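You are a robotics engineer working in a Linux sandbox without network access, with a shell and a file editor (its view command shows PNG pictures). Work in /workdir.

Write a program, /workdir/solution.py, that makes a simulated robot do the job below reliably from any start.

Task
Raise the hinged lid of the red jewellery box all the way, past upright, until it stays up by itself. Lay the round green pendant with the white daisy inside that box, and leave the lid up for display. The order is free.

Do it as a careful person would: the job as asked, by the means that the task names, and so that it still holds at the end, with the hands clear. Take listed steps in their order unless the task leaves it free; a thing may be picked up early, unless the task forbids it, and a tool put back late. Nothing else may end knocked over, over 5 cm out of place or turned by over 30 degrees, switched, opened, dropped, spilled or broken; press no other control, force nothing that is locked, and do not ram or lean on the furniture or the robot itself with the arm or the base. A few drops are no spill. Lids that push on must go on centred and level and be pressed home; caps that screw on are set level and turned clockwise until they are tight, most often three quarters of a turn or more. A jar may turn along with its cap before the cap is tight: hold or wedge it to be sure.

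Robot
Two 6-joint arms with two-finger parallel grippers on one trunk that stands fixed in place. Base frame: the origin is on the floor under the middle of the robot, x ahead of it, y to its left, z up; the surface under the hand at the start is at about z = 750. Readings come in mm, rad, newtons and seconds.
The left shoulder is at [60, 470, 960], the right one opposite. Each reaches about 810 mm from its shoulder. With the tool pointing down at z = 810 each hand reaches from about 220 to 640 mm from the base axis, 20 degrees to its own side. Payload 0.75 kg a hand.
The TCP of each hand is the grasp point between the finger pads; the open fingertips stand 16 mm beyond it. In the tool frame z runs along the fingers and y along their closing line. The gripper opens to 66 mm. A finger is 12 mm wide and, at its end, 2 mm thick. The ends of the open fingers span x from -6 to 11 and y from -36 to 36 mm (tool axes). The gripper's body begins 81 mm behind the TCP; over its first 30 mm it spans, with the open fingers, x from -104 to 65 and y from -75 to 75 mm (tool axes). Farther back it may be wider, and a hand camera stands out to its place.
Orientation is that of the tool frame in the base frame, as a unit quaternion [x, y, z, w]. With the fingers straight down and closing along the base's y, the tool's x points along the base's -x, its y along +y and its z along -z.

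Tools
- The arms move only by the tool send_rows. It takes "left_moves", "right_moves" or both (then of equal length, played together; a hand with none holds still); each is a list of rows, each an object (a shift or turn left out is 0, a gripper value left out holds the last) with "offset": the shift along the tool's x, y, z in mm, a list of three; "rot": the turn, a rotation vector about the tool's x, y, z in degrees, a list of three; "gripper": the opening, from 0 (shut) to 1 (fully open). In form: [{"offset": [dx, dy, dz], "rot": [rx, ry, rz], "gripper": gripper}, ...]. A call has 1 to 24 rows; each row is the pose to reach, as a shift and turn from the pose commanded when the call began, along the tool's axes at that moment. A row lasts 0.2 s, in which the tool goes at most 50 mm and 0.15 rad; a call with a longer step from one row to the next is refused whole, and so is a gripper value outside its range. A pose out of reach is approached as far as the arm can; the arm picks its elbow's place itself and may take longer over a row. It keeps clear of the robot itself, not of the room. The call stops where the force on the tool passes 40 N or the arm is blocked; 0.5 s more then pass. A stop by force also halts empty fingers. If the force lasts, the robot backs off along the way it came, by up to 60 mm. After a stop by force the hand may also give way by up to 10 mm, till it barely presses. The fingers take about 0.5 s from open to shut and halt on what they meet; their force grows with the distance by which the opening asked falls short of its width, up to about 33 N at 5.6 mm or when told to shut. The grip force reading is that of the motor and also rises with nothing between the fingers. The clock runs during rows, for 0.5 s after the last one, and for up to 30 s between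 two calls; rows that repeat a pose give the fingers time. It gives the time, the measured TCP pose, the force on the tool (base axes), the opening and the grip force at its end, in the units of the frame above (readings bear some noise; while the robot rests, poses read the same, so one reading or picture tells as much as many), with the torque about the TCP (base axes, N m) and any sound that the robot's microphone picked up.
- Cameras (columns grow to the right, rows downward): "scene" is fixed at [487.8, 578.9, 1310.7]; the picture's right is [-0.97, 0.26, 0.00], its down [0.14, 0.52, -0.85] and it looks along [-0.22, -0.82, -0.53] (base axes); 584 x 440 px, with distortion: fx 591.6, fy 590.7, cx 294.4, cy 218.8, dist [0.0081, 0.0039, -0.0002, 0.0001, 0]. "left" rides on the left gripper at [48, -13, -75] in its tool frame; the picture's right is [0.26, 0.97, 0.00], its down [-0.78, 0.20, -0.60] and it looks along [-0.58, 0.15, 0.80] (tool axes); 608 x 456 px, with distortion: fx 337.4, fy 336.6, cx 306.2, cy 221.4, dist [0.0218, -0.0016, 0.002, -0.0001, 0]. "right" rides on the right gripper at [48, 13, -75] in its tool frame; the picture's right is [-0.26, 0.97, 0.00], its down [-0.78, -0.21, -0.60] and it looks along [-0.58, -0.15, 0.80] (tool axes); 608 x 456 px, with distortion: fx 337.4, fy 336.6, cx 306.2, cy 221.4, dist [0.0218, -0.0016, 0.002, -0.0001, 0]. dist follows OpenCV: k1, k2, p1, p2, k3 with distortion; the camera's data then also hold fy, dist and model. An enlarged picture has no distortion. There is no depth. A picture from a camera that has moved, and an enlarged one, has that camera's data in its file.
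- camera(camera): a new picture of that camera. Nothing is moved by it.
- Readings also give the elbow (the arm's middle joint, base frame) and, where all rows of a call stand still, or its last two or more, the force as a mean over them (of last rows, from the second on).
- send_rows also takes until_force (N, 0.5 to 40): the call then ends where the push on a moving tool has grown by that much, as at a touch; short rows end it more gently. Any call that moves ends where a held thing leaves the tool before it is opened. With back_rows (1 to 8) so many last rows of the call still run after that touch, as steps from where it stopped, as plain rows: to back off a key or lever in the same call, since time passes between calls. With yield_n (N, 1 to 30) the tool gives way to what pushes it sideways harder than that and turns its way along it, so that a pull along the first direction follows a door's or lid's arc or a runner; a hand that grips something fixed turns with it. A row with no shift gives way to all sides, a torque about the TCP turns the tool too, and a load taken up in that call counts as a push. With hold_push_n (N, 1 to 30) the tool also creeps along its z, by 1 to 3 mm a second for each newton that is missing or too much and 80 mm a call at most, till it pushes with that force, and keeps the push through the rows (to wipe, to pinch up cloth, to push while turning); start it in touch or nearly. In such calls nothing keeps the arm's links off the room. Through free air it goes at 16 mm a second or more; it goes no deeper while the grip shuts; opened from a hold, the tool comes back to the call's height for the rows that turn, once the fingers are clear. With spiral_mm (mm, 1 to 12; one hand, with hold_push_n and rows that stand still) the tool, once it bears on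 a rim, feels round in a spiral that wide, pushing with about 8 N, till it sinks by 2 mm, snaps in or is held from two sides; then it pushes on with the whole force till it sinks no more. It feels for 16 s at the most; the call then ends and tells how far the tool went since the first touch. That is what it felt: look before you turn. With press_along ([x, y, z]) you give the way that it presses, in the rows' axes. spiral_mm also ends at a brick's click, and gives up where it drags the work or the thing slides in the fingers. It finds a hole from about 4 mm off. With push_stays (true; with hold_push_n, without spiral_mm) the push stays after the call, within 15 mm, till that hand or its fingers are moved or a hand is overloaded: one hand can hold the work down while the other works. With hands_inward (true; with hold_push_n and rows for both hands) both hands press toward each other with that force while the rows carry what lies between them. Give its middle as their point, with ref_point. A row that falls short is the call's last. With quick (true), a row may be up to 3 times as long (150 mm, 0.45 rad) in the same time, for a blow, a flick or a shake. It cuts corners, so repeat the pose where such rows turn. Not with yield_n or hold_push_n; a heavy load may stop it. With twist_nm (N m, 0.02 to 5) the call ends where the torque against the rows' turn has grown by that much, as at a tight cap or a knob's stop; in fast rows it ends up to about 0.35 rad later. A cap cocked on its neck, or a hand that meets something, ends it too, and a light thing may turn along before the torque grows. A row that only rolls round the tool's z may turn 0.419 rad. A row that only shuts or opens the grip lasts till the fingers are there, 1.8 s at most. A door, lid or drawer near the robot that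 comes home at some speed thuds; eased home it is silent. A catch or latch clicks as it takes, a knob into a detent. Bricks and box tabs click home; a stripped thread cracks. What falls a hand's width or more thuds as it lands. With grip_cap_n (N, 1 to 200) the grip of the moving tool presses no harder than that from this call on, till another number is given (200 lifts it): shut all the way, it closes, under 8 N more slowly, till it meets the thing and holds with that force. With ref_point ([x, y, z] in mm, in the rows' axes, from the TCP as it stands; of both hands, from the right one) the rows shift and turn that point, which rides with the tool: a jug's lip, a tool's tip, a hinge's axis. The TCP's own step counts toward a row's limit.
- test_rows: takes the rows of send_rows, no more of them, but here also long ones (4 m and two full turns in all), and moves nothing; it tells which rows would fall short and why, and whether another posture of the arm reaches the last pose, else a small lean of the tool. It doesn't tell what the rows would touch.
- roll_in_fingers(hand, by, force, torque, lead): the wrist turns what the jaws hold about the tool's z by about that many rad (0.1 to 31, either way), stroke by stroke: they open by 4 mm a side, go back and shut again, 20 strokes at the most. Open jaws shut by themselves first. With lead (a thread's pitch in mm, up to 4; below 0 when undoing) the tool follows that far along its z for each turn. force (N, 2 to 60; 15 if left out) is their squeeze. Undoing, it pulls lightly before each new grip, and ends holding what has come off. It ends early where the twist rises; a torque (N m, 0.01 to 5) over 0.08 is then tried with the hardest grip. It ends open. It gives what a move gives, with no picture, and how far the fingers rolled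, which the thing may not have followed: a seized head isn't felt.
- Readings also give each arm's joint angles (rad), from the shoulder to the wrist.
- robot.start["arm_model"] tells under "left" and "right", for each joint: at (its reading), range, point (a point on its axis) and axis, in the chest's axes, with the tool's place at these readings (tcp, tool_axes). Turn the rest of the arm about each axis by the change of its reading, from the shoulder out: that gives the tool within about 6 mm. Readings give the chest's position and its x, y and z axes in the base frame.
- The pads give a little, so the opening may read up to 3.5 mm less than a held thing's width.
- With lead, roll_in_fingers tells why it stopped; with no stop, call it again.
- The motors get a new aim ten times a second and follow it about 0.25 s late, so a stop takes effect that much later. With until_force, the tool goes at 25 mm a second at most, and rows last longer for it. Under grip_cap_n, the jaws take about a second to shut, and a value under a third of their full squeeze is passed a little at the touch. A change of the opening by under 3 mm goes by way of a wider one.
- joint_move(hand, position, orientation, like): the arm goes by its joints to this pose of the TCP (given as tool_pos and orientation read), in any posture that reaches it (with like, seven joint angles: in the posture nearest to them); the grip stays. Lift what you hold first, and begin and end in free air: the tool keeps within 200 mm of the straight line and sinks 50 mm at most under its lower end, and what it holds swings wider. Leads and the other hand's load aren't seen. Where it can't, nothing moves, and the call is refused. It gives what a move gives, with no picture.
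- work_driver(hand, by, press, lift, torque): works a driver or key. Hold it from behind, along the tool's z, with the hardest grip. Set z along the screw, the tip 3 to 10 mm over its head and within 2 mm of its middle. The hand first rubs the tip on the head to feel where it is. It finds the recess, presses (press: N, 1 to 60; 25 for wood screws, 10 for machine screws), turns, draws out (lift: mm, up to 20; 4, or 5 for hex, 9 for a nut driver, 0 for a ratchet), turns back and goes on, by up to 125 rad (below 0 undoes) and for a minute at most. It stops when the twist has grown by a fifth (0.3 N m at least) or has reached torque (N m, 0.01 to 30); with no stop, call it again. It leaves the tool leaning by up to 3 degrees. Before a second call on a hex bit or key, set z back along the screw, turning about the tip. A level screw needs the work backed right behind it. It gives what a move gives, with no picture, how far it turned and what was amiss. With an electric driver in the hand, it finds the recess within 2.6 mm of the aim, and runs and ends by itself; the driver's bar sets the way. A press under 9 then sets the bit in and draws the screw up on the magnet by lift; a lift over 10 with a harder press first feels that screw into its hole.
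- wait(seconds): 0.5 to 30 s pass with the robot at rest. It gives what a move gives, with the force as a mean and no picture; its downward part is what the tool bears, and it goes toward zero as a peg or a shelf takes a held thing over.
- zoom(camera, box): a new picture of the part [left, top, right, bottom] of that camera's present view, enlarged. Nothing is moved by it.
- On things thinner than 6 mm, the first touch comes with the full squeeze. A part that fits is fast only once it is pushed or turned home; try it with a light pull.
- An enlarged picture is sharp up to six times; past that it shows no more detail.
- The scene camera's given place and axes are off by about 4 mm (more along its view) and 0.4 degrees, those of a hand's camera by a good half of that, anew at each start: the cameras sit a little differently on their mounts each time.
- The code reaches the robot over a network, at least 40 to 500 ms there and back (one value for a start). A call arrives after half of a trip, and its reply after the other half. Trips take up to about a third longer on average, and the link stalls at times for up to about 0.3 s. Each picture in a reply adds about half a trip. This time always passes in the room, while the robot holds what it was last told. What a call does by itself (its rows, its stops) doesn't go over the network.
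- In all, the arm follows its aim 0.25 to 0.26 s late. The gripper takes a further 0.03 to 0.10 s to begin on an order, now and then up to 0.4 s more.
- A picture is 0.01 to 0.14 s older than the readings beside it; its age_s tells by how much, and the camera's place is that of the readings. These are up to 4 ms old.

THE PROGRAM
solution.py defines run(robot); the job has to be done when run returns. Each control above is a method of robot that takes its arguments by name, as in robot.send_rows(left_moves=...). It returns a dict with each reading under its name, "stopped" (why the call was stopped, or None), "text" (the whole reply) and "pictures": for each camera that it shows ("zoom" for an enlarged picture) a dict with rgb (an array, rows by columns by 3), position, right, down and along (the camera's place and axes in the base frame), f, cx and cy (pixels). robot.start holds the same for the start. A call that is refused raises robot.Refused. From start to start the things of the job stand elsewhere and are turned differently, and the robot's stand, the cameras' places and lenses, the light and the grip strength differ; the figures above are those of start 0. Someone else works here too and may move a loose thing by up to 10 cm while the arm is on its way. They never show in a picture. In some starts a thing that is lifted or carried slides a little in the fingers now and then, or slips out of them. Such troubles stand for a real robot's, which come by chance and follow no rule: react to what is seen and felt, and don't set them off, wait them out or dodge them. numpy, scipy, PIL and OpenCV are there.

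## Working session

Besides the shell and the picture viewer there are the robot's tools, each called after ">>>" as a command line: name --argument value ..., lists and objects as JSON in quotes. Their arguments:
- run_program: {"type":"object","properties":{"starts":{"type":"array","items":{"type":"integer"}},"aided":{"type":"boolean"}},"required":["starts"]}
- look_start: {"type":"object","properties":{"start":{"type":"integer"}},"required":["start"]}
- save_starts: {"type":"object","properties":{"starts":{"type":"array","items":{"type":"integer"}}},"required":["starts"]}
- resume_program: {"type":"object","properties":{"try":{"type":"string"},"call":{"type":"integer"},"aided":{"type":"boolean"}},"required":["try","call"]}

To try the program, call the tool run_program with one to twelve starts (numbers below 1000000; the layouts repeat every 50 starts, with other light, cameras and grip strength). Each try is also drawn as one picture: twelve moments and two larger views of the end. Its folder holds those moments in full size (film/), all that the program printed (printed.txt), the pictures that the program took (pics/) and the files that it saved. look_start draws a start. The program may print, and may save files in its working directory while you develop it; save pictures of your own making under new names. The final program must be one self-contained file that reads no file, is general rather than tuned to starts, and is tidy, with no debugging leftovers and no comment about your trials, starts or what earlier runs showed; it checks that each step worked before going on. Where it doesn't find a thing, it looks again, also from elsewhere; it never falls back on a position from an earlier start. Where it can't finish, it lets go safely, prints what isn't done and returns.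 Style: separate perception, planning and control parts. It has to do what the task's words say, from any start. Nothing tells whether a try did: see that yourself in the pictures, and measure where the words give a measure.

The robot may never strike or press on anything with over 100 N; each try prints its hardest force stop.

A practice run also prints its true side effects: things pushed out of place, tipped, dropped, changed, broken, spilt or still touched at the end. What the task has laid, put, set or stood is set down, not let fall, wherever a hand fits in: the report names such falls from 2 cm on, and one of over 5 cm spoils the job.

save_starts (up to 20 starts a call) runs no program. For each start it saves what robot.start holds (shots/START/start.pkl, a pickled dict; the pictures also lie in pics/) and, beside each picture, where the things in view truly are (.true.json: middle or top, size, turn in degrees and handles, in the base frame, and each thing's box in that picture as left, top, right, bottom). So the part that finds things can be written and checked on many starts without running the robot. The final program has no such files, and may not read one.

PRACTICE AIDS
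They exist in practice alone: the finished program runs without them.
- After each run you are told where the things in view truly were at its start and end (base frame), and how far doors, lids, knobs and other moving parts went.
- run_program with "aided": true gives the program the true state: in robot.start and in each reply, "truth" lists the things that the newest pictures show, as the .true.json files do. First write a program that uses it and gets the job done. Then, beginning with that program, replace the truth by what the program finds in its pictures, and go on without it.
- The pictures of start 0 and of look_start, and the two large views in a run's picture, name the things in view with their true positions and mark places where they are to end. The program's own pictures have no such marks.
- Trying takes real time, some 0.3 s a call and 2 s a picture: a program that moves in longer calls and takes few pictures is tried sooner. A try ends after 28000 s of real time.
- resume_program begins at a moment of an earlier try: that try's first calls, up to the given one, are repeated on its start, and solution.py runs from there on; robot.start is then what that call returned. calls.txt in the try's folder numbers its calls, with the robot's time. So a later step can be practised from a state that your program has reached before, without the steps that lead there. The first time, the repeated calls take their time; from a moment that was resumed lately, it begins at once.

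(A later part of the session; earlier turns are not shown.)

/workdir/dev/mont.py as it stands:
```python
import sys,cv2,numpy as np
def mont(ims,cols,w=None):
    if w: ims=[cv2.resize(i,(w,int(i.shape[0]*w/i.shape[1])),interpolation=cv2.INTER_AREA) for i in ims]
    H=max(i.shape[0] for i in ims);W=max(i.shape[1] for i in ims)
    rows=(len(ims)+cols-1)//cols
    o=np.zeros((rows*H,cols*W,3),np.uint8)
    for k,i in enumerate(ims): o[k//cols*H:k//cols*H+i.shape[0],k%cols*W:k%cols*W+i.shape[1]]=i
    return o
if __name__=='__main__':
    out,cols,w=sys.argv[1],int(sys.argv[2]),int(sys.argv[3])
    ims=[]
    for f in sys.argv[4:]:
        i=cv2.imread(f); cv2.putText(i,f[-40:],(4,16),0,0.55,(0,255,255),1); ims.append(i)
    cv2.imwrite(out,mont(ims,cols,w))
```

```bash
cd /workdir/runs/003_start0; ls . pics film; cat calls.txt; grep -v -e '^right' -e chest -e "^\['stopped', 'text', 't'" printed.txt | cut -c1-400 | head -70; grep "^\['stopped', 'text', 't'" printed.txt | rev | cut -c1-50 | rev; cd /workdir; python3 dev/mont.py dev/m.png 3 640 runs/003_start0/pics/*zoom*.png
```

```text
.:
calls.txt
film
film.png
log.pkl
pics
printed.txt
solution.py

film:
00_0s.png
01_0s.png
02_6s.png
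03_6s.png
04_6s.png
05_6s.png
06_13s.png
07_13s.png
08_13s.png
09_13s.png
10_13s.png
11_13s.png

pics:
000_left.json
000_left.png
000_right.json
000_right.png
000_scene.json
000_scene.png
001_zoom.json
001_zoom.png
002_zoom.json
002_zoom.png
004_zoom.json
004_zoom.png
005_zoom.json
005_zoom.png
006_left.json
006_left.png
009_zoom.json
009_zoom.png
010_zoom.json
010_zoom.png
013_right.json
013_right.png
1 0.3 s zoom
2 1.0 s zoom
3 2.8 s joint_move
4 3.3 s zoom
5 3.9 s zoom
6 4.5 s camera
7 6.4 s send_rows
8 6.9 s zoom
9 7.5 s zoom
10 8.1 s test_rows
11 10.5 s joint_move
12 10.9 s camera
13 12.6 s wait
== zoom [146, 287, 286, 392]
4.18 times; it has an f, cx and cy of its own
['stopped', 'text', '4.18 times; it has an f, cx and cy of its own', 'truth', 'pictures'] ['zoom']
== zoom [242, 218, 322, 278]
7.30 times; it has an f, cx and cy of its own
['stopped', 'text', '7.30 times; it has an f, cx and cy of its own', 'truth', 'pictures'] ['zoom']
== jm
t: 2.8
left_tool_pos: [328.3, 26.2, 853.8]
left_orientation: [-0.001, 1.0, 0.01, -0.005]
left_contact_force: [-9.0, 16.4, 0.9]
left_wrist_torque: [0.41, 0.19, -0.07]
left_finger_gap: 66.1
left_grasp_force: 0.1
left_joint angles: [1.028, 0.703, 0.0, 1.197, -0.002, 1.265, 1.03]
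left_elbow: [182.9, 264.4, 1150.8]
== zoom [180, 159, 420, 339]
2.43 times; it has an f, cx and cy of its own
['stopped', 'text', '2.43 times; it has an f, cx and cy of its own', 'truth', 'pictures'] ['zoom']
== zoom [250, 238, 350, 313]
5.84 times; it has an f, cx and cy of its own
['stopped', 'text', '5.84 times; it has an f, cx and cy of its own', 'truth', 'pictures'] ['zoom']
== cam
taken
['stopped', 'text', 'taken', 'truth', 'pictures'] ['left']
== rows
t: 6.4
left_tool_pos: [330.2, 21.3, 836.4]
left_orientation: [-0.002, 1.0, 0.005, -0.003]
left_contact_force: [1.0, 0.4, 4.7]
left_wrist_torque: [0.32, 0.35, -0.02]
left_finger_gap: 0.0
left_grasp_force: 25.9
left_joint angles: [1.03, 0.737, 0.0, 1.194, 0.0, 1.223, 1.031]
left_elbow: [186.4, 256.5, 1143.1]
left joints allow a turn about the tool's z of: [4.014, -1.92]
== zoom [249, 251, 349, 326]
5.84 times; it has an f, cx and cy of its own
['stopped', 'text', '5.84 times; it has an f, cx and cy of its own', 'truth', 'pictures'] ['zoom']
== zl
2.02 times; it has an f, cx and cy of its own
['stopped', 'text', '2.02 times; it has an f, cx and cy of its own', 'truth', 'pictures'] ['zoom']
== test
left hand would fall short: row 1 (row 1: joint 2 at its end (1 is at the shoulder); short by 273.0 mm and 0.0 rad; no clear posture reaches the last pose from here)
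['stopped', 'text', 'left hand would fall short', 'truth', 'pictures'] []
== jm
t: 10.5
left_tool_pos: [329.4, 21.3, 835.3]
left_orientation: [-0.001, 1.0, 0.006, -0.003]
left_contact_force: [-0.1, 1.5, 4.0]
left_wrist_torque: [0.27, 0.22, -0.02]
left_finger_gap: 0.0
left_grasp_force: 25.6
left_joint angles: [1.03, 0.738, 0.0, 1.196, 0.0, 1.222, 1.031]
left_elbow: [186.4, 256.5, 1143.1]
== cam
taken
['stopped', 'text', 'taken', 'truth', 'pictures'] ['right']
== wait
t: 12.6
left_tool_pos: [329.2, 21.4, 834.9]
left_orientation: [-0.001, 1.0, 0.007, -0.004]
left_contact_force: [-1.2, 2.0, 3.5]
left_mean force: [-0.63, 1.94, 3.9]
left_wrist_torque: [0.2, 0.19, 0.02]
left_finger_gap: 0.0
left_grasp_force: 25.4
left_joint angles: [1.03, 0.738, 0.0, 1.197, 0.0, 1.222, 1.031]
left_elbow: [186.4, 256.5, 1143.1]bash: rev: command not found
bash: rev: command not found
```

View /workdir/dev/m.png

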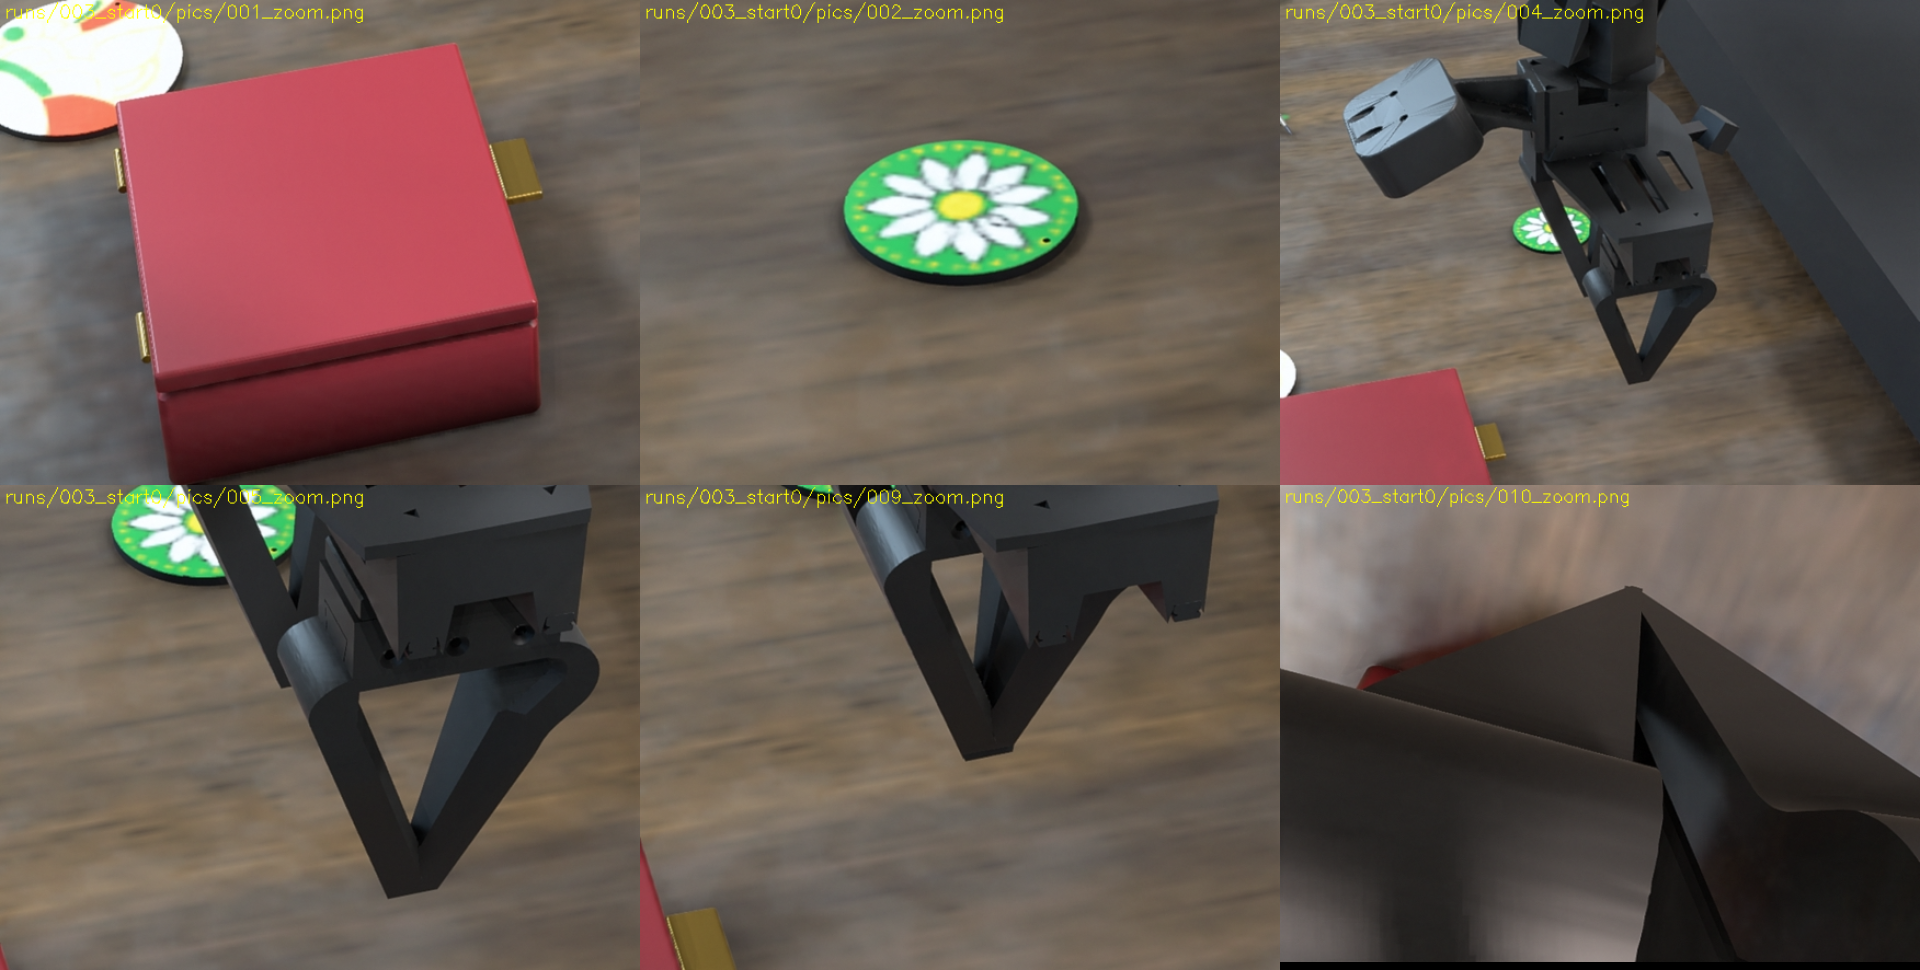

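```bash
cd /workdir; python3 dev/mont.py dev/m.png 2 608 runs/003_start0/pics/006_left.png runs/003_start0/pics/013_right.png; cat runs/003_start0/pics/{013_right,010_zoom,005_zoom,001_zoom}.json; python3 - <<'E'
import pickle,glob
import numpy as np
for s in range(0,40,3):
    d=pickle.load(open(f'shots/{s}/start.pkl','rb'))
    from scipy.spatial.transform import Rotation as R
    o=[]
    for h in ['left','right']:
        p=d['pictures'][h];Rt=R.from_quat(d[h+'_orientation']).as_matrix()
        o+=[np.round(Rt.T@(p['position']-d[h+'_tool_pos']),1),np.round(Rt.T@p['along'],3),p['f']]
    print(s,d['chest position'],d['chest axes'][0],*o,d['pictures']['scene']['f'],d['pictures']['scene']['dist'],d['pictures']['left']['dist'],d['pictures']['left']['model'])
E
```

```text
{"position": [245.0, -239.7, 884.4], "right": [-0.5674, 0.8189, 0.0868], "down": [0.5051, 0.2628, 0.8221], "along": [0.6504, 0.5102, -0.5628], "f": 337.4, "cx": 306.2, "cy": 221.4, "fy": 336.6, "dist": [0.0218, -0.0016, 0.002, -0.0001, 0], "model": "radial", "age_s": 0.051}{"position": [282.5, 7.5, 912.3], "right": [-0.2588, 0.9658, 0.0126], "down": [0.7788, 0.201, 0.5941], "along": [0.5714, 0.1635, -0.8042], "f": 681.2, "cx": 316.1, "cy": 245.4, "age_s": 0.054}{"position": [487.8, 578.9, 1310.7], "right": [-0.9656, 0.2601, 0.0], "down": [0.1388, 0.5155, -0.8456], "along": [-0.2199, -0.8165, -0.5339], "f": 3456.3, "cx": 259.2, "cy": -110.5, "age_s": 0.094}{"position": [487.8, 578.9, 1310.7], "right": [-0.9656, 0.2601, 0.0], "down": [0.1388, 0.5155, -0.8456], "along": [-0.2199, -0.8165, -0.5339], "f": 2470.0, "cx": 619.1, "cy": -283.1, "age_s": 0.107}0 [-0.1, 0.1, 960.0] [1.0, -0.0002, 0.0] [ 47.8 -12.5 -75.8] [-0.577  0.154  0.802] 337.4 [ 47.5  13.  -74.9] [-0.577 -0.153  0.802] 337.4 591.6 [ 0.0081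  0.0039 -0.0002  0.0001  0.    ] [ 0.0218 -0.0016  0.002  -0.0001  0.    ] radial
3 [-0.2, -0.1, 960.1] [1.0, -0.0002, 0.0] [ 47.3 -12.5 -75.7] [-0.577  0.156  0.802] 337.4 [ 48.1  12.3 -74.9] [-0.578 -0.151  0.802] 337.4 575.4 [ 0.0081  0.0039 -0.0002  0.0001  0.    ] [ 0.0218 -0.0016  0.002  -0.0001  0.    ] radial
6 [0.1, 0.1, 959.9] [1.0, 0.0, 0.0] [ 47.4 -12.6 -75.7] [-0.577  0.151  0.803] 337.4 [ 48.3  12.7 -75. ] [-0.577 -0.154  0.802] 337.4 546.4 [ 0.0081  0.0039 -0.0002  0.0001  0.    ] [ 0.0218 -0.0016  0.002  -0.0001  0.    ] radial
9 [-0.1, 0.1, 960.0] [1.0, -0.0002, 0.0] [ 48.1 -12.4 -75.9] [-0.577  0.153  0.802] 337.4 [ 47.2  12.4 -74.9] [-0.577 -0.153  0.802] 337.4 591.6 [ 0.0081  0.0039 -0.0002  0.0001  0.    ] [ 0.0218 -0.0016  0.002  -0.0001  0.    ] radial
12 [-0.0, 0.1, 959.9] [1.0, 0.0, 0.0] [ 47.7 -12.6 -76.1] [-0.578  0.154  0.802] 337.4 [ 47.8  12.4 -74.8] [-0.577 -0.152  0.803] 337.4 591.6 [ 0.0081  0.0039 -0.0002  0.0001  0.    ] [ 0.0218 -0.0016  0.002  -0.0001  0.    ] radial
15 [-0.1, -0.1, 959.9] [1.0, -0.0002, 0.0] [ 47.3 -12.6 -75.8] [-0.577  0.153  0.802] 337.4 [ 47.9  12.9 -74.8] [-0.577 -0.152  0.802] 337.4 591.6 [ 0.0081  0.0039 -0.0002  0.0001  0.    ] [ 0.0218 -0.0016  0.002  -0.0001  0.    ] radial
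18 [-0.0, 0.0, 960.1] [1.0, 0.0, 0.0] [ 47.5 -12.7 -75.7] [-0.576  0.154  0.803] 337.4 [ 47.7  13.1 -74.8] [-0.577 -0.153  0.802] 337.4 591.6 [ 0.0081  0.0039 -0.0002  0.0001  0.    ] [ 0.0218 -0.0016  0.002  -0.0001  0.    ] radial
21 [0.2, 0.1, 960.0] [1.0, -0.0002, 0.0] [ 47.6 -12.8 -75.9] [-0.576  0.152  0.803] 337.4 [ 47.5  13.  -75. ] [-0.575 -0.155  0.803] 337.4 558.8 [ 0.0081  0.0039 -0.0002  0.0001  0.    ] [ 0.0218 -0.0016  0.002  -0.0001  0.    ] radial
24 [0.1, 0.1, 960.0] [1.0, -0.0002, 0.0] [ 47.6 -12.2 -75.7] [-0.577  0.152  0.802] 337.4 [ 47.3  12.5 -74.8] [-0.578 -0.155  0.802] 337.4 576.2 [ 0.0081  0.0039 -0.0002  0.0001  0.    ] [ 0.0218 -0.0016  0.002  -0.0001  0.    ] radial
27 [-0.1, 0.0, 960.1] [1.0, -0.0002, 0.0] [ 47.4 -12.7 -75.8] [-0.578  0.154  0.801] 337.4 [ 48.1  12.7 -74.7] [-0.579 -0.152  0.801] 337.4 591.6 [ 0.0081  0.0039 -0.0002  0.0001  0.    ] [ 0.0218 -0.0016  0.002  -0.0001  0.    ] radial
30 [0.0, -0.0, 959.9] [1.0, 0.0, 0.0] [ 47.8 -12.7 -75.5] [-0.576  0.153  0.803] 337.4 [ 47.1  13.  -74.8] [-0.575 -0.153  0.804] 337.4 591.6 [ 0.0081  0.0039 -0.0002  0.0001  0.    ] [ 0.0218 -0.0016  0.002  -0.0001  0.    ] radial
33 [-0.1, 0.1, 959.9] [1.0, 0.0, 0.0] [ 47.7 -12.8 -75.9] [-0.576  0.152  0.803] 337.4 [ 47.7  12.7 -75. ] [-0.577 -0.154  0.802] 337.4 579.7 [ 0.0081  0.0039 -0.0002  0.0001  0.    ] [ 0.0218 -0.0016  0.002  -0.0001  0.    ] radial
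36 [0.0, -0.0, 960.0] [1.0, -0.0002, 0.0] [ 47.7 -12.9 -75.7] [-0.577  0.153  0.802] 337.4 [ 47.4  13.1 -75.1] [-0.578 -0.154  0.802] 337.4 525.0 [ 0.0081  0.0039 -0.0002  0.0001  0.    ] [ 0.0218 -0.0016  0.002  -0.0001  0.    ] radial
39 [-0.1, 0.1, 960.2] [1.0, -0.0002, 0.0] [ 47.4 -12.3 -75.6] [-0.576  0.151  0.804] 337.4 [ 47.5  12.4 -75.2] [-0.576 -0.155  0.802] 337.4 589.5 [ 0.0081  0.0039 -0.0002  0.0001  0.    ] [ 0.0218 -0.0016  0.002  -0.0001  0.    ] radial
```

View /workdir/dev/m.png

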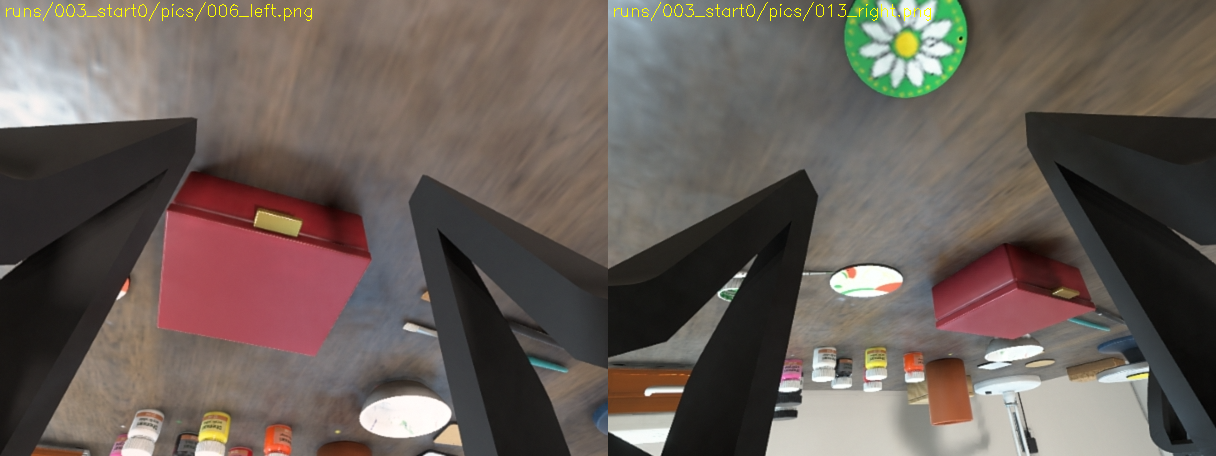

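```bash
cd /workdir; cat > solution.py <<'E'
import numpy as np, pickle
from scipy.spatial.transform import Rotation as Rot
def tool_R(yaw,pitch):
    return (Rot.from_euler('z',yaw,degrees=True)*Rot.from_euler('y',180-pitch,degrees=True))
def run(robot):
    log=[]
    T={t['name']:t for t in (robot.start['truth']['things'] if isinstance(robot.start['truth'],dict) else robot.start['truth'])}
    B=np.array(T['red jewellery box']['centre']); B[2]=780
    rng=np.random.default_rng(1)
    for hand,sg in (('left',1),('right',-1)):
        n=0
        for k in range(60):
            yaw=-sg*rng.uniform(-10,70); pitch=rng.uniform(-10,40); d=rng.uniform(170,260)
            R=tool_R(yaw,pitch)
            up=rng.uniform(0,0.25)
            ray=np.array([-.577,.153*sg,.802])-up*np.array([-.78,.2*sg,-.6]); ray/=np.linalg.norm(ray)
            p=B-R.apply(np.array([48,-13*sg,-75])+d*ray)
            if p[2]<845: continue
            try: r=robot.joint_move(hand=hand,position=list(p),orientation=list(R.as_quat()))
            except robot.Refused as e: print('ref',e); continue
            r=robot.wait(seconds=0.5)
            c=robot.camera(camera=hand)
            log.append((hand,p,R.as_quat(),r,c['pictures'][hand])); n+=1
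            if n>=18: break
        robot.joint_move(hand=hand,position=[300,sg*300,1000],orientation=list(tool_R(-sg*30,0).as_quat()))
    r=robot.send_rows(left_moves=[{}]); print(list(r['pictures']))
    pickle.dump((robot.start,log),open('log.pkl','wb'))
E
```

```text
(no output)
```

>>> run_program --starts '[0,8,6]' --aided true

```text
start 0: the program ran to its end; ended at 150 s after 113 calls; force stops 0; side effects: box red lid was not taken as far as it goes; picture: runs/004_start0/film.png
truly, at the start (base frame, mm): red jewellery box lid middle [439.0, 20.0, 788.0], turned to -0.0 degrees (shut 0.0, open 105.0); daisy pendant middle [300.0, -195.0, 751.0], turned 39.0 degrees; red jewellery box inside top [440.0, 20.0, 755.0], turned -90.0 degrees; red jewellery box middle [440.0, 20.0, 767.0], turned -90.0 degrees; flat paint brush middle [455.0, 235.0, 754.0], turned -98.0 degrees; resin brush middle [488.0, 235.0, 753.0], turned -94.0 degrees; fine paint brush middle [536.0, -220.0, 753.0], turned 117.0 degrees; half-painted pendant middle [500.0, -101.0, 751.0], turned -90.0 degrees; green paint jar lid middle [552.0, -197.0, 755.0], turned -90.0 degrees; green paint jar middle [568.0, -170.0, 768.0], turned -98.0 degrees; blue paint jar lid middle [575.0, -375.0, 785.0], turned -80.0 degrees; mixing dish middle [590.0, 200.0, 763.0], turned -60.0 degrees; blue paint jar middle [575.0, -375.0, 768.0], turned -80.0 degrees; wooden liner brush middle [465.0, -445.0, 753.0], turned 103.0 degrees; red and white earring middle [647.0, -274.0, 751.0], turned 122.0 degrees; cotton bud middle [535.0, -460.0, 752.0], turned 70.0 degrees
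truly, at the end (base frame, mm): red jewellery box lid middle [439.0, 20.0, 788.0], turned to -0.0 degrees (shut 0.0, open 105.0); daisy pendant middle [300.0, -195.0, 751.0], turned 39.0 degrees; flat paint brush middle [455.0, 235.0, 754.0], turned -98.0 degrees; wooden liner brush middle [465.0, -445.0, 753.0], turned 103.0 degrees; banding wheel middle [530.0, 460.0, 798.0], turned to -0.0 degrees (shut 0.0, open 360.0); fine paint brush middle [536.0, -220.0, 753.0], turned 117.0 degrees; blue paint jar lid middle [575.0, -375.0, 785.0], turned -80.0 degrees; green paint jar lid middle [552.0, -197.0, 755.0], turned -90.0 degrees; blue paint jar middle [575.0, -375.0, 768.0], turned -80.0 degrees; half-painted pendant middle [500.0, -101.0, 751.0], turned -90.0 degrees; cotton bud middle [535.0, -460.0, 752.0], turned 70.0 degrees; green paint jar middle [568.0, -170.0, 768.0], turned -98.0 degrees; mixing dish middle [590.0, 200.0, 763.0], turned -60.0 degrees; red jewellery box middle [440.0, 20.0, 767.0], turned -90.0 degrees; cotton bud middle [558.0, -485.0, 752.0], turned 81.0 degrees; sponge middle [480.0, -600.0, 766.0]
truly, parts that move: red jewellery box lid turns from 0 (shut) to 105 (open) degrees: -0 at the start, -0 to -0 on the way, -0 at the end; banding wheel turns from 0 (shut) to 360 (open) degrees: -0 at the start, -0 to -0 on the way, -0 at the end
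ref it found no way there; nothing moved
ref it found no way there; nothing moved
[]

start 8: the program ran to its end; ended at 128 s after 111 calls; force stops 0; side effects: box red lid was not taken as far as it goes; picture: runs/004_start8/film.png
truly, at the start (base frame, mm): red jewellery box lid middle [389.0, 20.0, 788.0], turned to -0.0 degrees (shut 0.0, open 105.0); daisy pendant middle [348.0, -134.0, 751.0], turned -100.0 degrees; red jewellery box inside top [390.0, 20.0, 755.0], turned -90.0 degrees; flat paint brush middle [405.0, 235.0, 754.0], turned -98.0 degrees; resin brush middle [438.0, 235.0, 753.0], turned -94.0 degrees; red jewellery box middle [390.0, 20.0, 767.0], turned -90.0 degrees; mixing dish middle [540.0, 200.0, 763.0], turned -60.0 degrees; yellow pendant middle [480.0, 460.0, 805.0], turned -90.0 degrees; square pendant blank middle [600.0, 310.0, 752.0], turned -84.0 degrees; half-painted pendant middle [450.0, -101.0, 751.0], turned -90.0 degrees; banding wheel middle [480.0, 460.0, 798.0], turned to -0.0 degrees (shut 0.0, open 360.0); orange paint jar lid middle [664.0, 103.0, 785.0], turned -124.0 degrees; green paint jar middle [518.0, -170.0, 768.0], turned -98.0 degrees; fine paint brush middle [486.0, -220.0, 753.0], turned 117.0 degrees; green paint jar lid middle [502.0, -197.0, 755.0], turned -90.0 degrees; orange paint jar middle [664.0, 103.0, 768.0], turned -124.0 degrees
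truly, at the end (base frame, mm): red jewellery box lid middle [389.0, 20.0, 788.0], turned to -0.0 degrees (shut 0.0, open 105.0); daisy pendant middle [348.0, -134.0, 751.0], turned -100.0 degrees; red jewellery box inside top [390.0, 20.0, 755.0], turned -90.0 degrees; flat paint brush middle [405.0, 235.0, 754.0], turned -98.0 degrees; resin brush middle [438.0, 235.0, 753.0], turned -94.0 degrees; wooden liner brush middle [415.0, -445.0, 753.0], turned 103.0 degrees; yellow pendant middle [480.0, 460.0, 805.0], turned -90.0 degrees; banding wheel middle [480.0, 460.0, 798.0], turned to -0.0 degrees (shut 0.0, open 360.0); blue paint jar lid middle [525.0, -375.0, 785.0], turned -80.0 degrees; fine paint brush middle [486.0, -220.0, 753.0], turned 117.0 degrees; blue paint jar middle [525.0, -375.0, 768.0], turned -80.0 degrees; green paint jar lid middle [502.0, -197.0, 755.0], turned -90.0 degrees; banding wheel base middle [480.0, 460.0, 768.0], turned -90.0 degrees; pencil middle [380.0, 520.0, 754.0], turned -86.0 degrees; green paint jar middle [518.0, -170.0, 768.0], turned -98.0 degrees; cotton bud middle [485.0, -460.0, 752.0], turned 70.0 degrees
truly, parts that move: red jewellery box lid turns from 0 (shut) to 105 (open) degrees: -0 at the start, -0 to -0 on the way, -0 at the end; banding wheel turns from 0 (shut) to 360 (open) degrees: -0 at the start, -0 to -0 on the way, -0 at the end
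[]

start 6: the program ran to its end; ended at 112 s after 113 calls; force stops 0; side effects: box red lid was not taken as far as it goes; picture: runs/004_start6/film.png
truly, at the start (base frame, mm): red jewellery box lid middle [439.0, 20.0, 788.0], turned to -0.0 degrees (shut 0.0, open 105.0); daisy pendant middle [272.0, -121.0, 751.0], turned -164.0 degrees; red jewellery box inside top [440.0, 20.0, 755.0], turned -90.0 degrees; flat paint brush middle [455.0, 235.0, 754.0], turned -98.0 degrees; red jewellery box middle [440.0, 20.0, 767.0], turned -90.0 degrees; resin brush middle [488.0, 235.0, 753.0], turned -94.0 degrees; half-painted pendant middle [500.0, -101.0, 751.0], turned -90.0 degrees; mixing dish middle [590.0, 200.0, 763.0], turned -60.0 degrees; green paint jar middle [568.0, -170.0, 768.0], turned -98.0 degrees; fine paint brush middle [536.0, -220.0, 753.0], turned 117.0 degrees; green paint jar lid middle [552.0, -197.0, 755.0], turned -90.0 degrees; banding wheel middle [530.0, 460.0, 798.0], turned to -0.0 degrees (shut 0.0, open 360.0)
truly, at the end (base frame, mm): red jewellery box lid middle [439.0, 20.0, 788.0], turned to -0.0 degrees (shut 0.0, open 105.0); daisy pendant middle [272.0, -121.0, 751.0], turned -164.0 degrees; red jewellery box inside top [440.0, 20.0, 755.0], turned -90.0 degrees; flat paint brush middle [455.0, 235.0, 754.0], turned -98.0 degrees; resin brush middle [488.0, 235.0, 753.0], turned -94.0 degrees; wooden liner brush middle [465.0, -445.0, 753.0], turned 103.0 degrees; fine paint brush middle [536.0, -220.0, 753.0], turned 117.0 degrees; banding wheel middle [530.0, 460.0, 798.0], turned to -0.0 degrees (shut 0.0, open 360.0); blue paint jar lid middle [575.0, -375.0, 785.0], turned -80.0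 degrees; pencil middle [430.0, 520.0, 754.0], turned -86.0 degrees; green paint jar lid middle [552.0, -197.0, 755.0], turned -90.0 degrees; blue paint jar middle [575.0, -375.0, 768.0], turned -80.0 degrees; half-painted pendant middle [500.0, -101.0, 751.0], turned -90.0 degrees; banding wheel base middle [530.0, 460.0, 768.0], turned -90.0 degrees; cotton bud middle [535.0, -460.0, 752.0], turned 70.0 degrees; green paint jar middle [568.0, -170.0, 768.0], turned -98.0 degrees
truly, parts that move: red jewellery box lid turns from 0 (shut) to 105 (open) degrees: -0 at the start, -0 to -0 on the way, -0 at the end; banding wheel turns from 0 (shut) to 360 (open) degrees: -0 at the start, -0 to -0 on the way, -0 at the end
ref it found no way there; nothing moved
ref it found no way there; nothing moved
[]
```

```bash
ls /workdir/runs
```

```text
003_start0
004_start0
004_start6
004_start8
```

```bash
cd /workdir; python3 - <<'E'
import cv2,numpy as np,sys
sys.path.insert(0,'dev')
from mont import mont
o=[]
for h in ['left','right']:
    A=np.array([cv2.imread(f'shots/{s}/pics/000_{h}.png') for s in range(40)]).astype(np.float32)
    o.append(np.clip(A.mean(0)*1.6,0,255).astype(np.uint8))
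import glob
for s in (0,6,8):
  for h in ['left','right']:
    fs=sorted(glob.glob(f'runs/004_start{s}/pics/*_{h}.png'))
    o.append(cv2.imread(fs[3]))
o.append(cv2.imread(fs[7]))
cv2.imwrite('dev/m.png',mont(o,3))
E
```

```text
(no output)
```

View /workdir/dev/m.png

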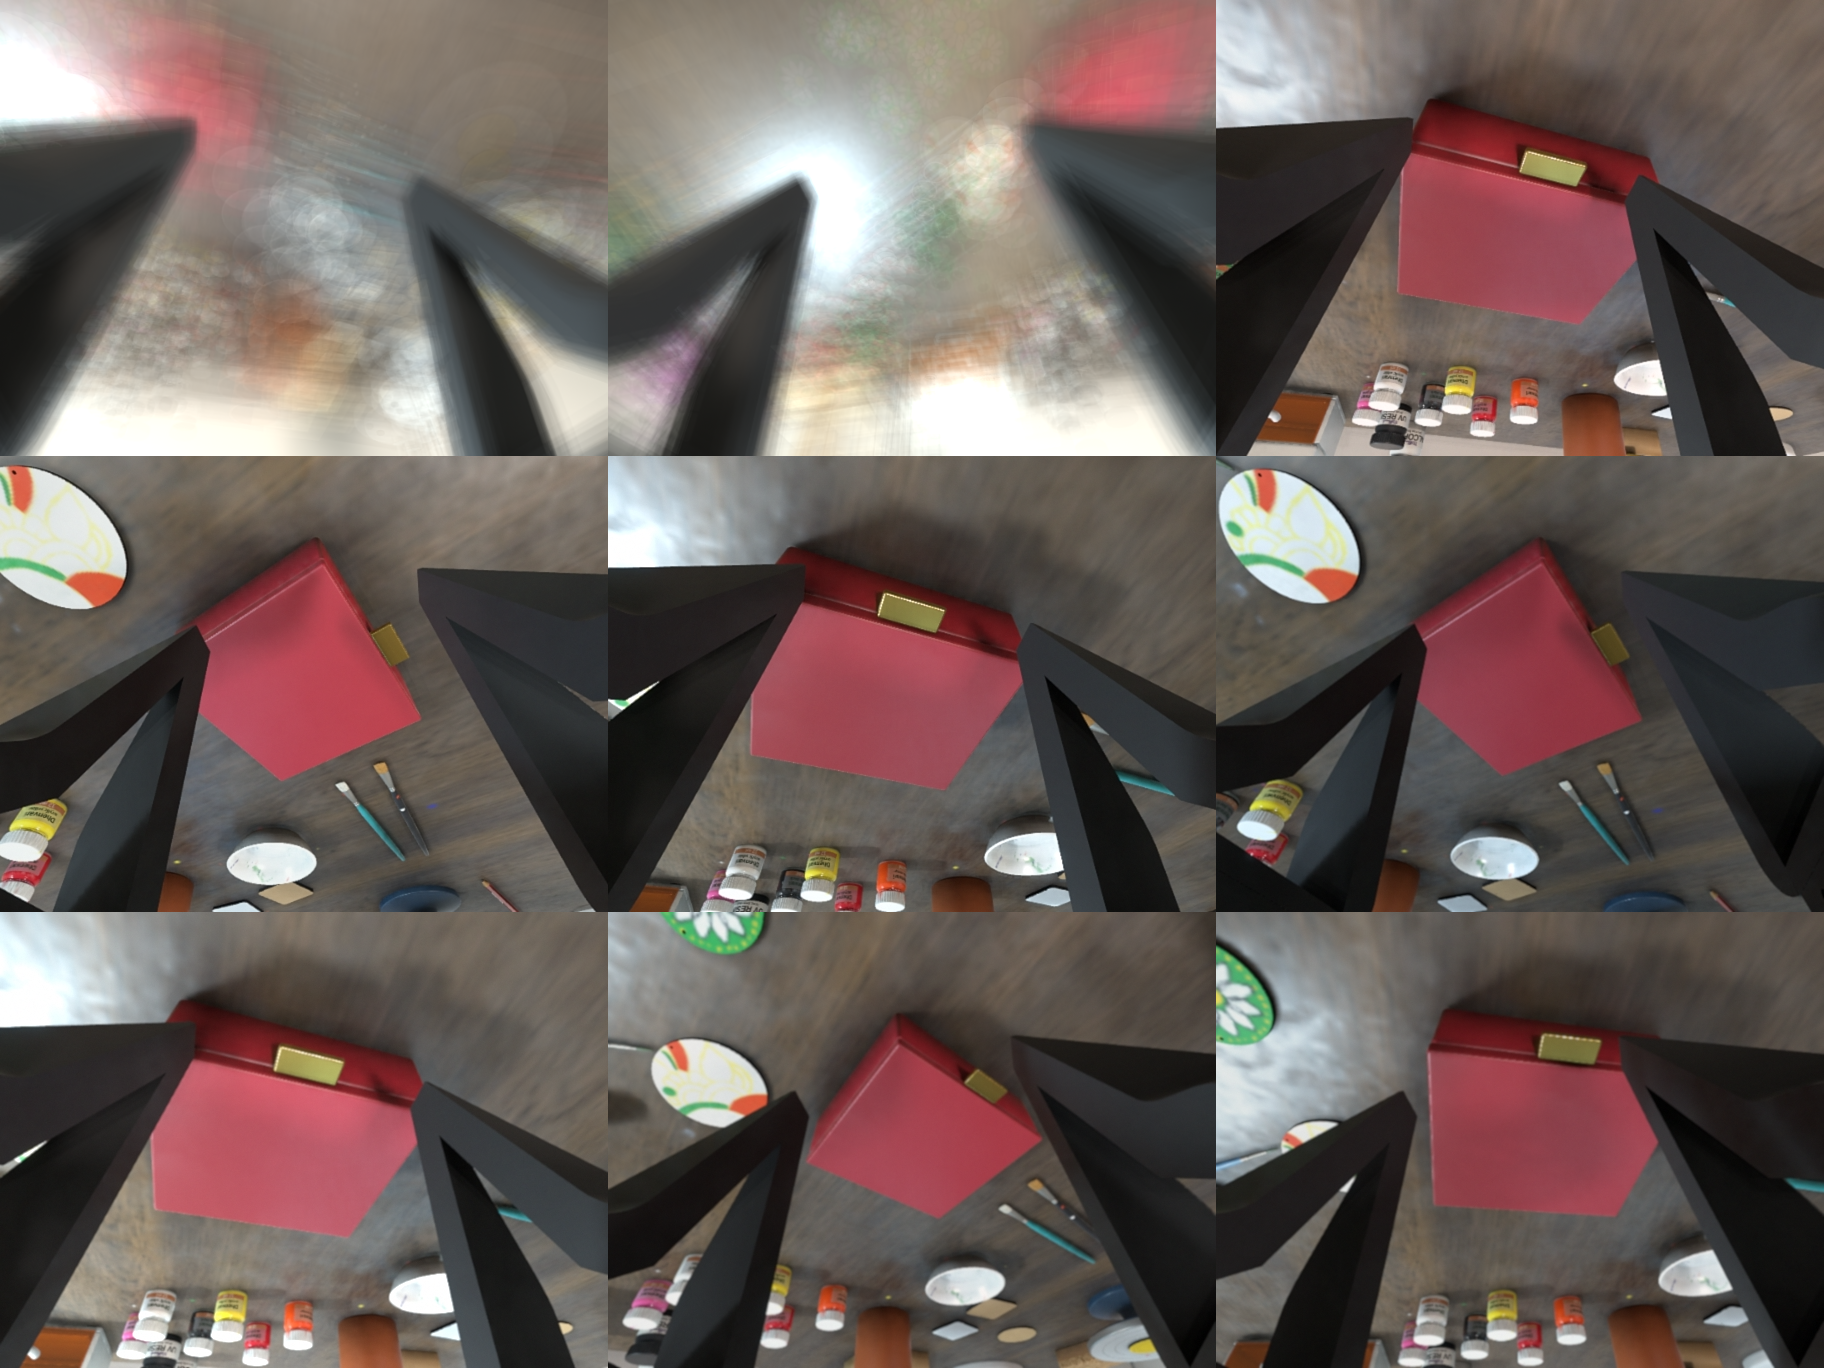

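```bash
cd /workdir; cat > dev/lib0.py <<'E'
import cv2, numpy as np
from scipy.optimize import least_squares
from scipy.spatial.transform import Rotation as Rot
from scipy.ndimage import map_coordinates
def pose(R,p):
    T=np.eye(4);T[:3,:3]=R;T[:3,3]=p;return T
def apply(T,P): return np.asarray(P,float)@T[:3,:3].T+T[:3,3]
inv=np.linalg.inv
def twist(v): return pose(Rot.from_rotvec(v[3:],degrees=True).as_matrix(),v[:3])
class View:
    def __init__(s,p):
        s.rgb=np.asarray(p['rgb'],np.uint8)
        s.pose=pose(Rot.from_matrix(np.column_stack([p['right'],p['down'],p['along']])).as_matrix(),p['position'])
        s.K=np.array([[p['f'],0,p['cx']],[0,p.get('fy',p['f']),p['cy']],[0,0,1.]]); s.f=p['f']
        s.dist=np.array(p.get('dist',np.zeros(5)),float)
    def rays(s,px):
        n=cv2.undistortPoints(np.asarray(px,float).reshape(-1,1,2),s.K,s.dist).reshape(-1,2)
        u=np.column_stack([n,np.ones(len(n))]); return u/np.linalg.norm(u,axis=1,keepdims=True)
    def pixels(s,P):
        P=np.asarray(P,float).reshape(-1,3)
        return cv2.projectPoints(P,np.zeros(3),np.zeros(3),s.K,s.dist)[0].reshape(-1,2)
def nominal_mount(h):
    g=1 if h=='left' else -1
    M=np.column_stack([[.2565*g,.9665,0],[-.7755,.2058*g,-.5968],[-.5768,.153*g,.8024]])
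    return pose(Rot.from_matrix(M).as_matrix(),[47.65,-12.67*g,-75.3])
E
cat > dev/fing.py <<'E'
import sys,pickle; sys.path.insert(0,'dev')
from lib0 import *
from mont import mont
def edges(g):
    x0,x1,s0,s1,th,k=g
    E=[]
    for sg in(-1,1):
        E+=[((x0-s0*2,sg*33,14),(x0-s0*45,sg*33,-29),(0,sg*50,0),25),((x0+1.5,sg*33,16),(x1-1.5,sg*33,16),(0,sg*50,0),10),((x1+s1*2,sg*(33+th+k*2),14),(x1+s1*20,sg*(33+th+k*20),-4),(-20,sg*33,0),25)]
    return E
def samples(v,M,g):
    P=[];N=[]
    for a,b,c,n in edges(g):
        px=v.pixels(apply(inv(M),np.linspace(a,b,n))); t=px[-1]-px[0]; t/=np.linalg.norm(t); nn=np.array([t[1],-t[0]])
        if nn@(v.pixels(apply(inv(M),[c]))[0]-px[0])>0: nn=-nn
        P.append(px);N.append(np.tile(nn,(n,1)))
    return np.vstack(P),np.vstack(N)
def search(v,P,N,w):
    im=cv2.GaussianBlur(np.log(v.rgb.astype(np.float32)+20),(0,0),1.)
    t=np.arange(-w,w+.01,.5); Q=(P[:,None]+N[:,None]*t[None,:,None]).astype(np.float32)
    pr=cv2.remap(im,Q[...,0],Q[...,1],cv2.INTER_LINEAR,borderMode=cv2.BORDER_REPLICATE)
    gr=np.gradient(pr,axis=1).max(2); return P+N*t[gr.argmax(1)][:,None]
V=[(h,View(pickle.load(open(f'shots/{s}/start.pkl','rb'))['pictures'][h])) for s in range(40) for h in('left','right')]
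g=np.array([-3.5,8.5,.4,.4,2,.3]); X=np.zeros((len(V),6))
pr=np.array([1.5]*3+[.15]*3)
for it,w in enumerate([25,25,15,8,8,4,4,4]):
    D=[]
    for i,(h,v) in enumerate(V):
        P,N=samples(v,nominal_mount(h)@twist(X[i]),g); Q=search(v,P,N,w); D.append((Q,N))
        if it>0: X[i]=least_squares(lambda x:np.r_[((samples(v,nominal_mount(h)@twist(x),g)[0]-Q)*N).sum(1),3*x/pr],X[i],loss='soft_l1').x
    X[0::2]-=X[0::2].mean(0)*.5+X[1::2].mean(0)*.5*np.array([-1,1,1,1,-1,-1]) if 0 else 0
    m=(X[0::2].mean(0)+X[1::2].mean(0)*np.array([-1,1,1,1,-1,-1]))/2; 
    if it<6: X[0::2]-=m; X[1::2]-=m*np.array([-1,1,1,1,-1,-1])
    r=least_squares(lambda g:np.concatenate([((samples(v,nominal_mount(h)@twist(X[i]),g)[0]-D[i][0])*D[i][1]).sum(1) for i,(h,v) in enumerate(V)]),g,loss='soft_l1'); g=r.x
    print(g.round(3),np.median(abs(r.fun)).round(2),m.round(2),X.std(0).round(2))
print(abs(X).max(0))
o=[]
for i in [2,5,10,17]:
    h,v=V[i]; im=v.rgb[...,::-1].copy()
    for p in samples(v,nominal_mount(h)@twist(X[i]),g)[0]: cv2.circle(im,tuple(np.round(p).astype(int)),1,(0,255,0),-1)
    o.append(im)
cv2.imwrite('dev/m.png',mont(o,2))
for h in('left','right'):
    Ms=[]
    for s in (0,6,8):
        for hh,_,_,r,p in pickle.load(open(f'runs/004_start{s}/log.pkl','rb'))[1]:
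            if hh==h: Ms.append(inv(pose(Rot.from_quat(r[h+'_orientation']).as_matrix(),r[h+'_tool_pos']))@View(p).pose)
    print(np.mean(Ms,0).round(4),np.std(Ms,0).round(4))
E
python3 dev/fing.py
```

```text
[1.934 8.145 0.308 0.07  5.112 4.124] 5.51 [0. 0. 0. 0. 0. 0.] [0. 0. 0. 0. 0. 0.]
[ -0.796   5.972   0.207   0.115 -20.315   5.728] 4.94 [ 0.86  1.43  1.43  2.08  0.09 -0.04] [1.32 2.93 2.51 1.95 0.4  0.44]
[-1.081  3.431  0.214  0.283 29.044  1.944] 3.86 [ 0.98  0.03  0.91  0.07 -0.15 -0.12] [1.44 1.26 2.76 0.25 0.32 0.51]
[-1.1320e+00 -2.7600e-01  2.1700e-01  4.8400e-01  6.4037e+01  1.2000e-02] 2.44 [ 0.63 -0.12  0.98  0.11 -0.04 -0.08] [1.44 1.41 2.8  0.22 0.17 0.56]
[-1.162 -0.947  0.217  0.519 68.83  -0.415] 2.25 [ 0.64 -0.08  1.12  0.1  -0.09 -0.03] [1.47 1.68 2.97 0.25 0.24 0.67]
[-1.195 -1.268  0.218  0.531 74.305 -0.868] 1.6 [ 0.29 -0.21  0.75  0.01  0.02 -0.03] [1.4  1.78 2.98 0.07 0.14 0.73]
[-1.255 -1.238  0.215  0.529 74.47  -0.89 ] 0.93 [ 0.19 -0.3   0.82  0.01  0.06 -0.07] [1.39 1.97 3.03 0.09 0.21 0.79]
[-1.454 -1.251  0.206  0.529 74.862 -0.933] 0.91 [ 0.53 -0.46  1.39  0.06 -0.06 -0.07] [1.53 2.13 3.15 0.22 0.24 0.82]
[3.8568961  6.24520832 8.69234369 1.19328007 1.12209019 2.32232187]
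[[ 2.55800e-01 -7.75300e-01 -5.77400e-01  4.74511e+01]
 [ 9.66700e-01  2.05300e-01  1.52700e-01 -1.26648e+01]
 [ 1.00000e-04 -5.97200e-01  8.02100e-01 -7.58144e+01]
 [ 0.00000e+00  0.00000e+00  0.00000e+00  1.00000e+00]] [[9.000e-04 6.000e-04 7.000e-04 2.691e-01]
 [2.000e-04 1.000e-03 8.000e-04 2.012e-01]
 [9.000e-04 7.000e-04 5.000e-04 1.896e-01]
 [0.000e+00 0.000e+00 0.000e+00 0.000e+00]]
[[-2.56000e-01 -7.75500e-01 -5.77100e-01  4.77942e+01]
 [ 9.66700e-01 -2.05200e-01 -1.53000e-01  1.28328e+01]
 [ 2.00000e-04 -5.97000e-01  8.02200e-01 -7.49773e+01]
 [ 0.00000e+00  0.00000e+00  0.00000e+00  1.00000e+00]] [[9.000e-04 6.000e-04 8.000e-04 4.270e-01]
 [2.000e-04 7.000e-04 1.000e-03 2.209e-01]
 [9.000e-04 8.000e-04 6.000e-04 2.191e-01]
 [0.000e+00 0.000e+00 0.000e+00 0.000e+00]]
```

View /workdir/dev/m.png

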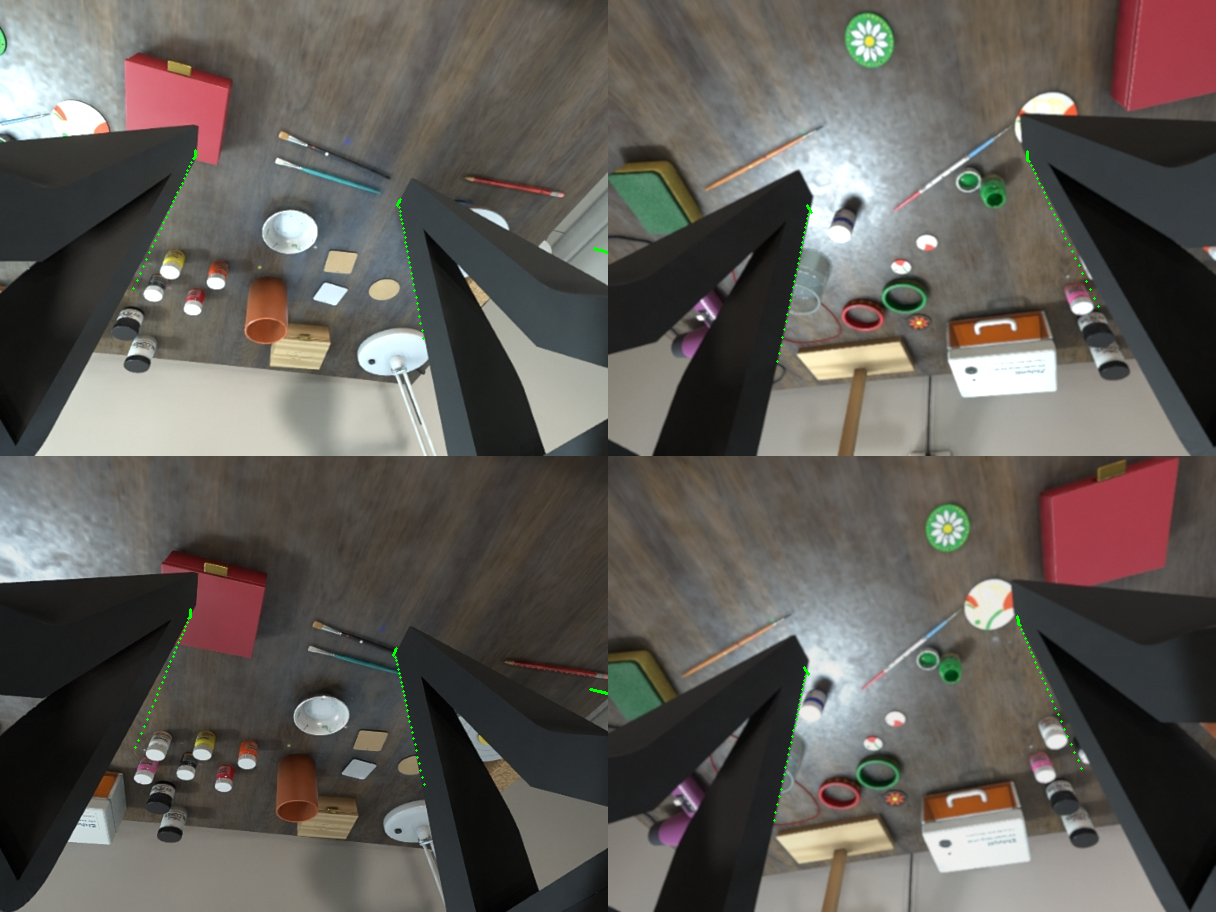

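```bash
cd /workdir; python3 - <<'E'
import sys,pickle; sys.path.insert(0,'dev')
from lib0 import *
v=View(pickle.load(open('shots/0/start.pkl','rb'))['pictures']['left']); M=nominal_mount('left')
def plane(a,b,mir):
    u=v.rays([a,b])@M[:3,:3].T; n=np.cross(*u); n/=np.linalg.norm(n); d=n@M[:3,3]; return n*[1,mir,1],d
for nm,A,B in [('a',((195,155),(30,456)),((404,205),(459,456))),('c',((194,121),(0,129)),((417,178),(607,280)))]:
    (n1,d1),(n2,d2)=plane(*A,-1),plane(*B,1)
    print(nm,[np.linalg.solve([n1,n2,[0,0,1]],[d1,d2,z]).round(1) for z in(16,-4,-24)])
for a,b in [((195,155),(404,205)),((194,121),(417,178))]:
    print(least_squares(lambda p:(v.pixels(apply(inv(M),[p*[1,-1,1],p]))-[a,b]).ravel(),np.array([0,33,16.])).x)
E
```

```text
a [array([-1.8, 32.7, 16. ]), array([-8.4, 34.6, -4. ]), array([-14.9,  36.4, -24. ])]
c [array([ 3.7, 45.9, 16. ]), array([ 6.8, 59.4, -4. ]), array([  9.8,  72.9, -24. ])]
[-1.90410268 32.61165074 13.92455289]
[ 5.99294904 34.66075331 18.77093687]
```

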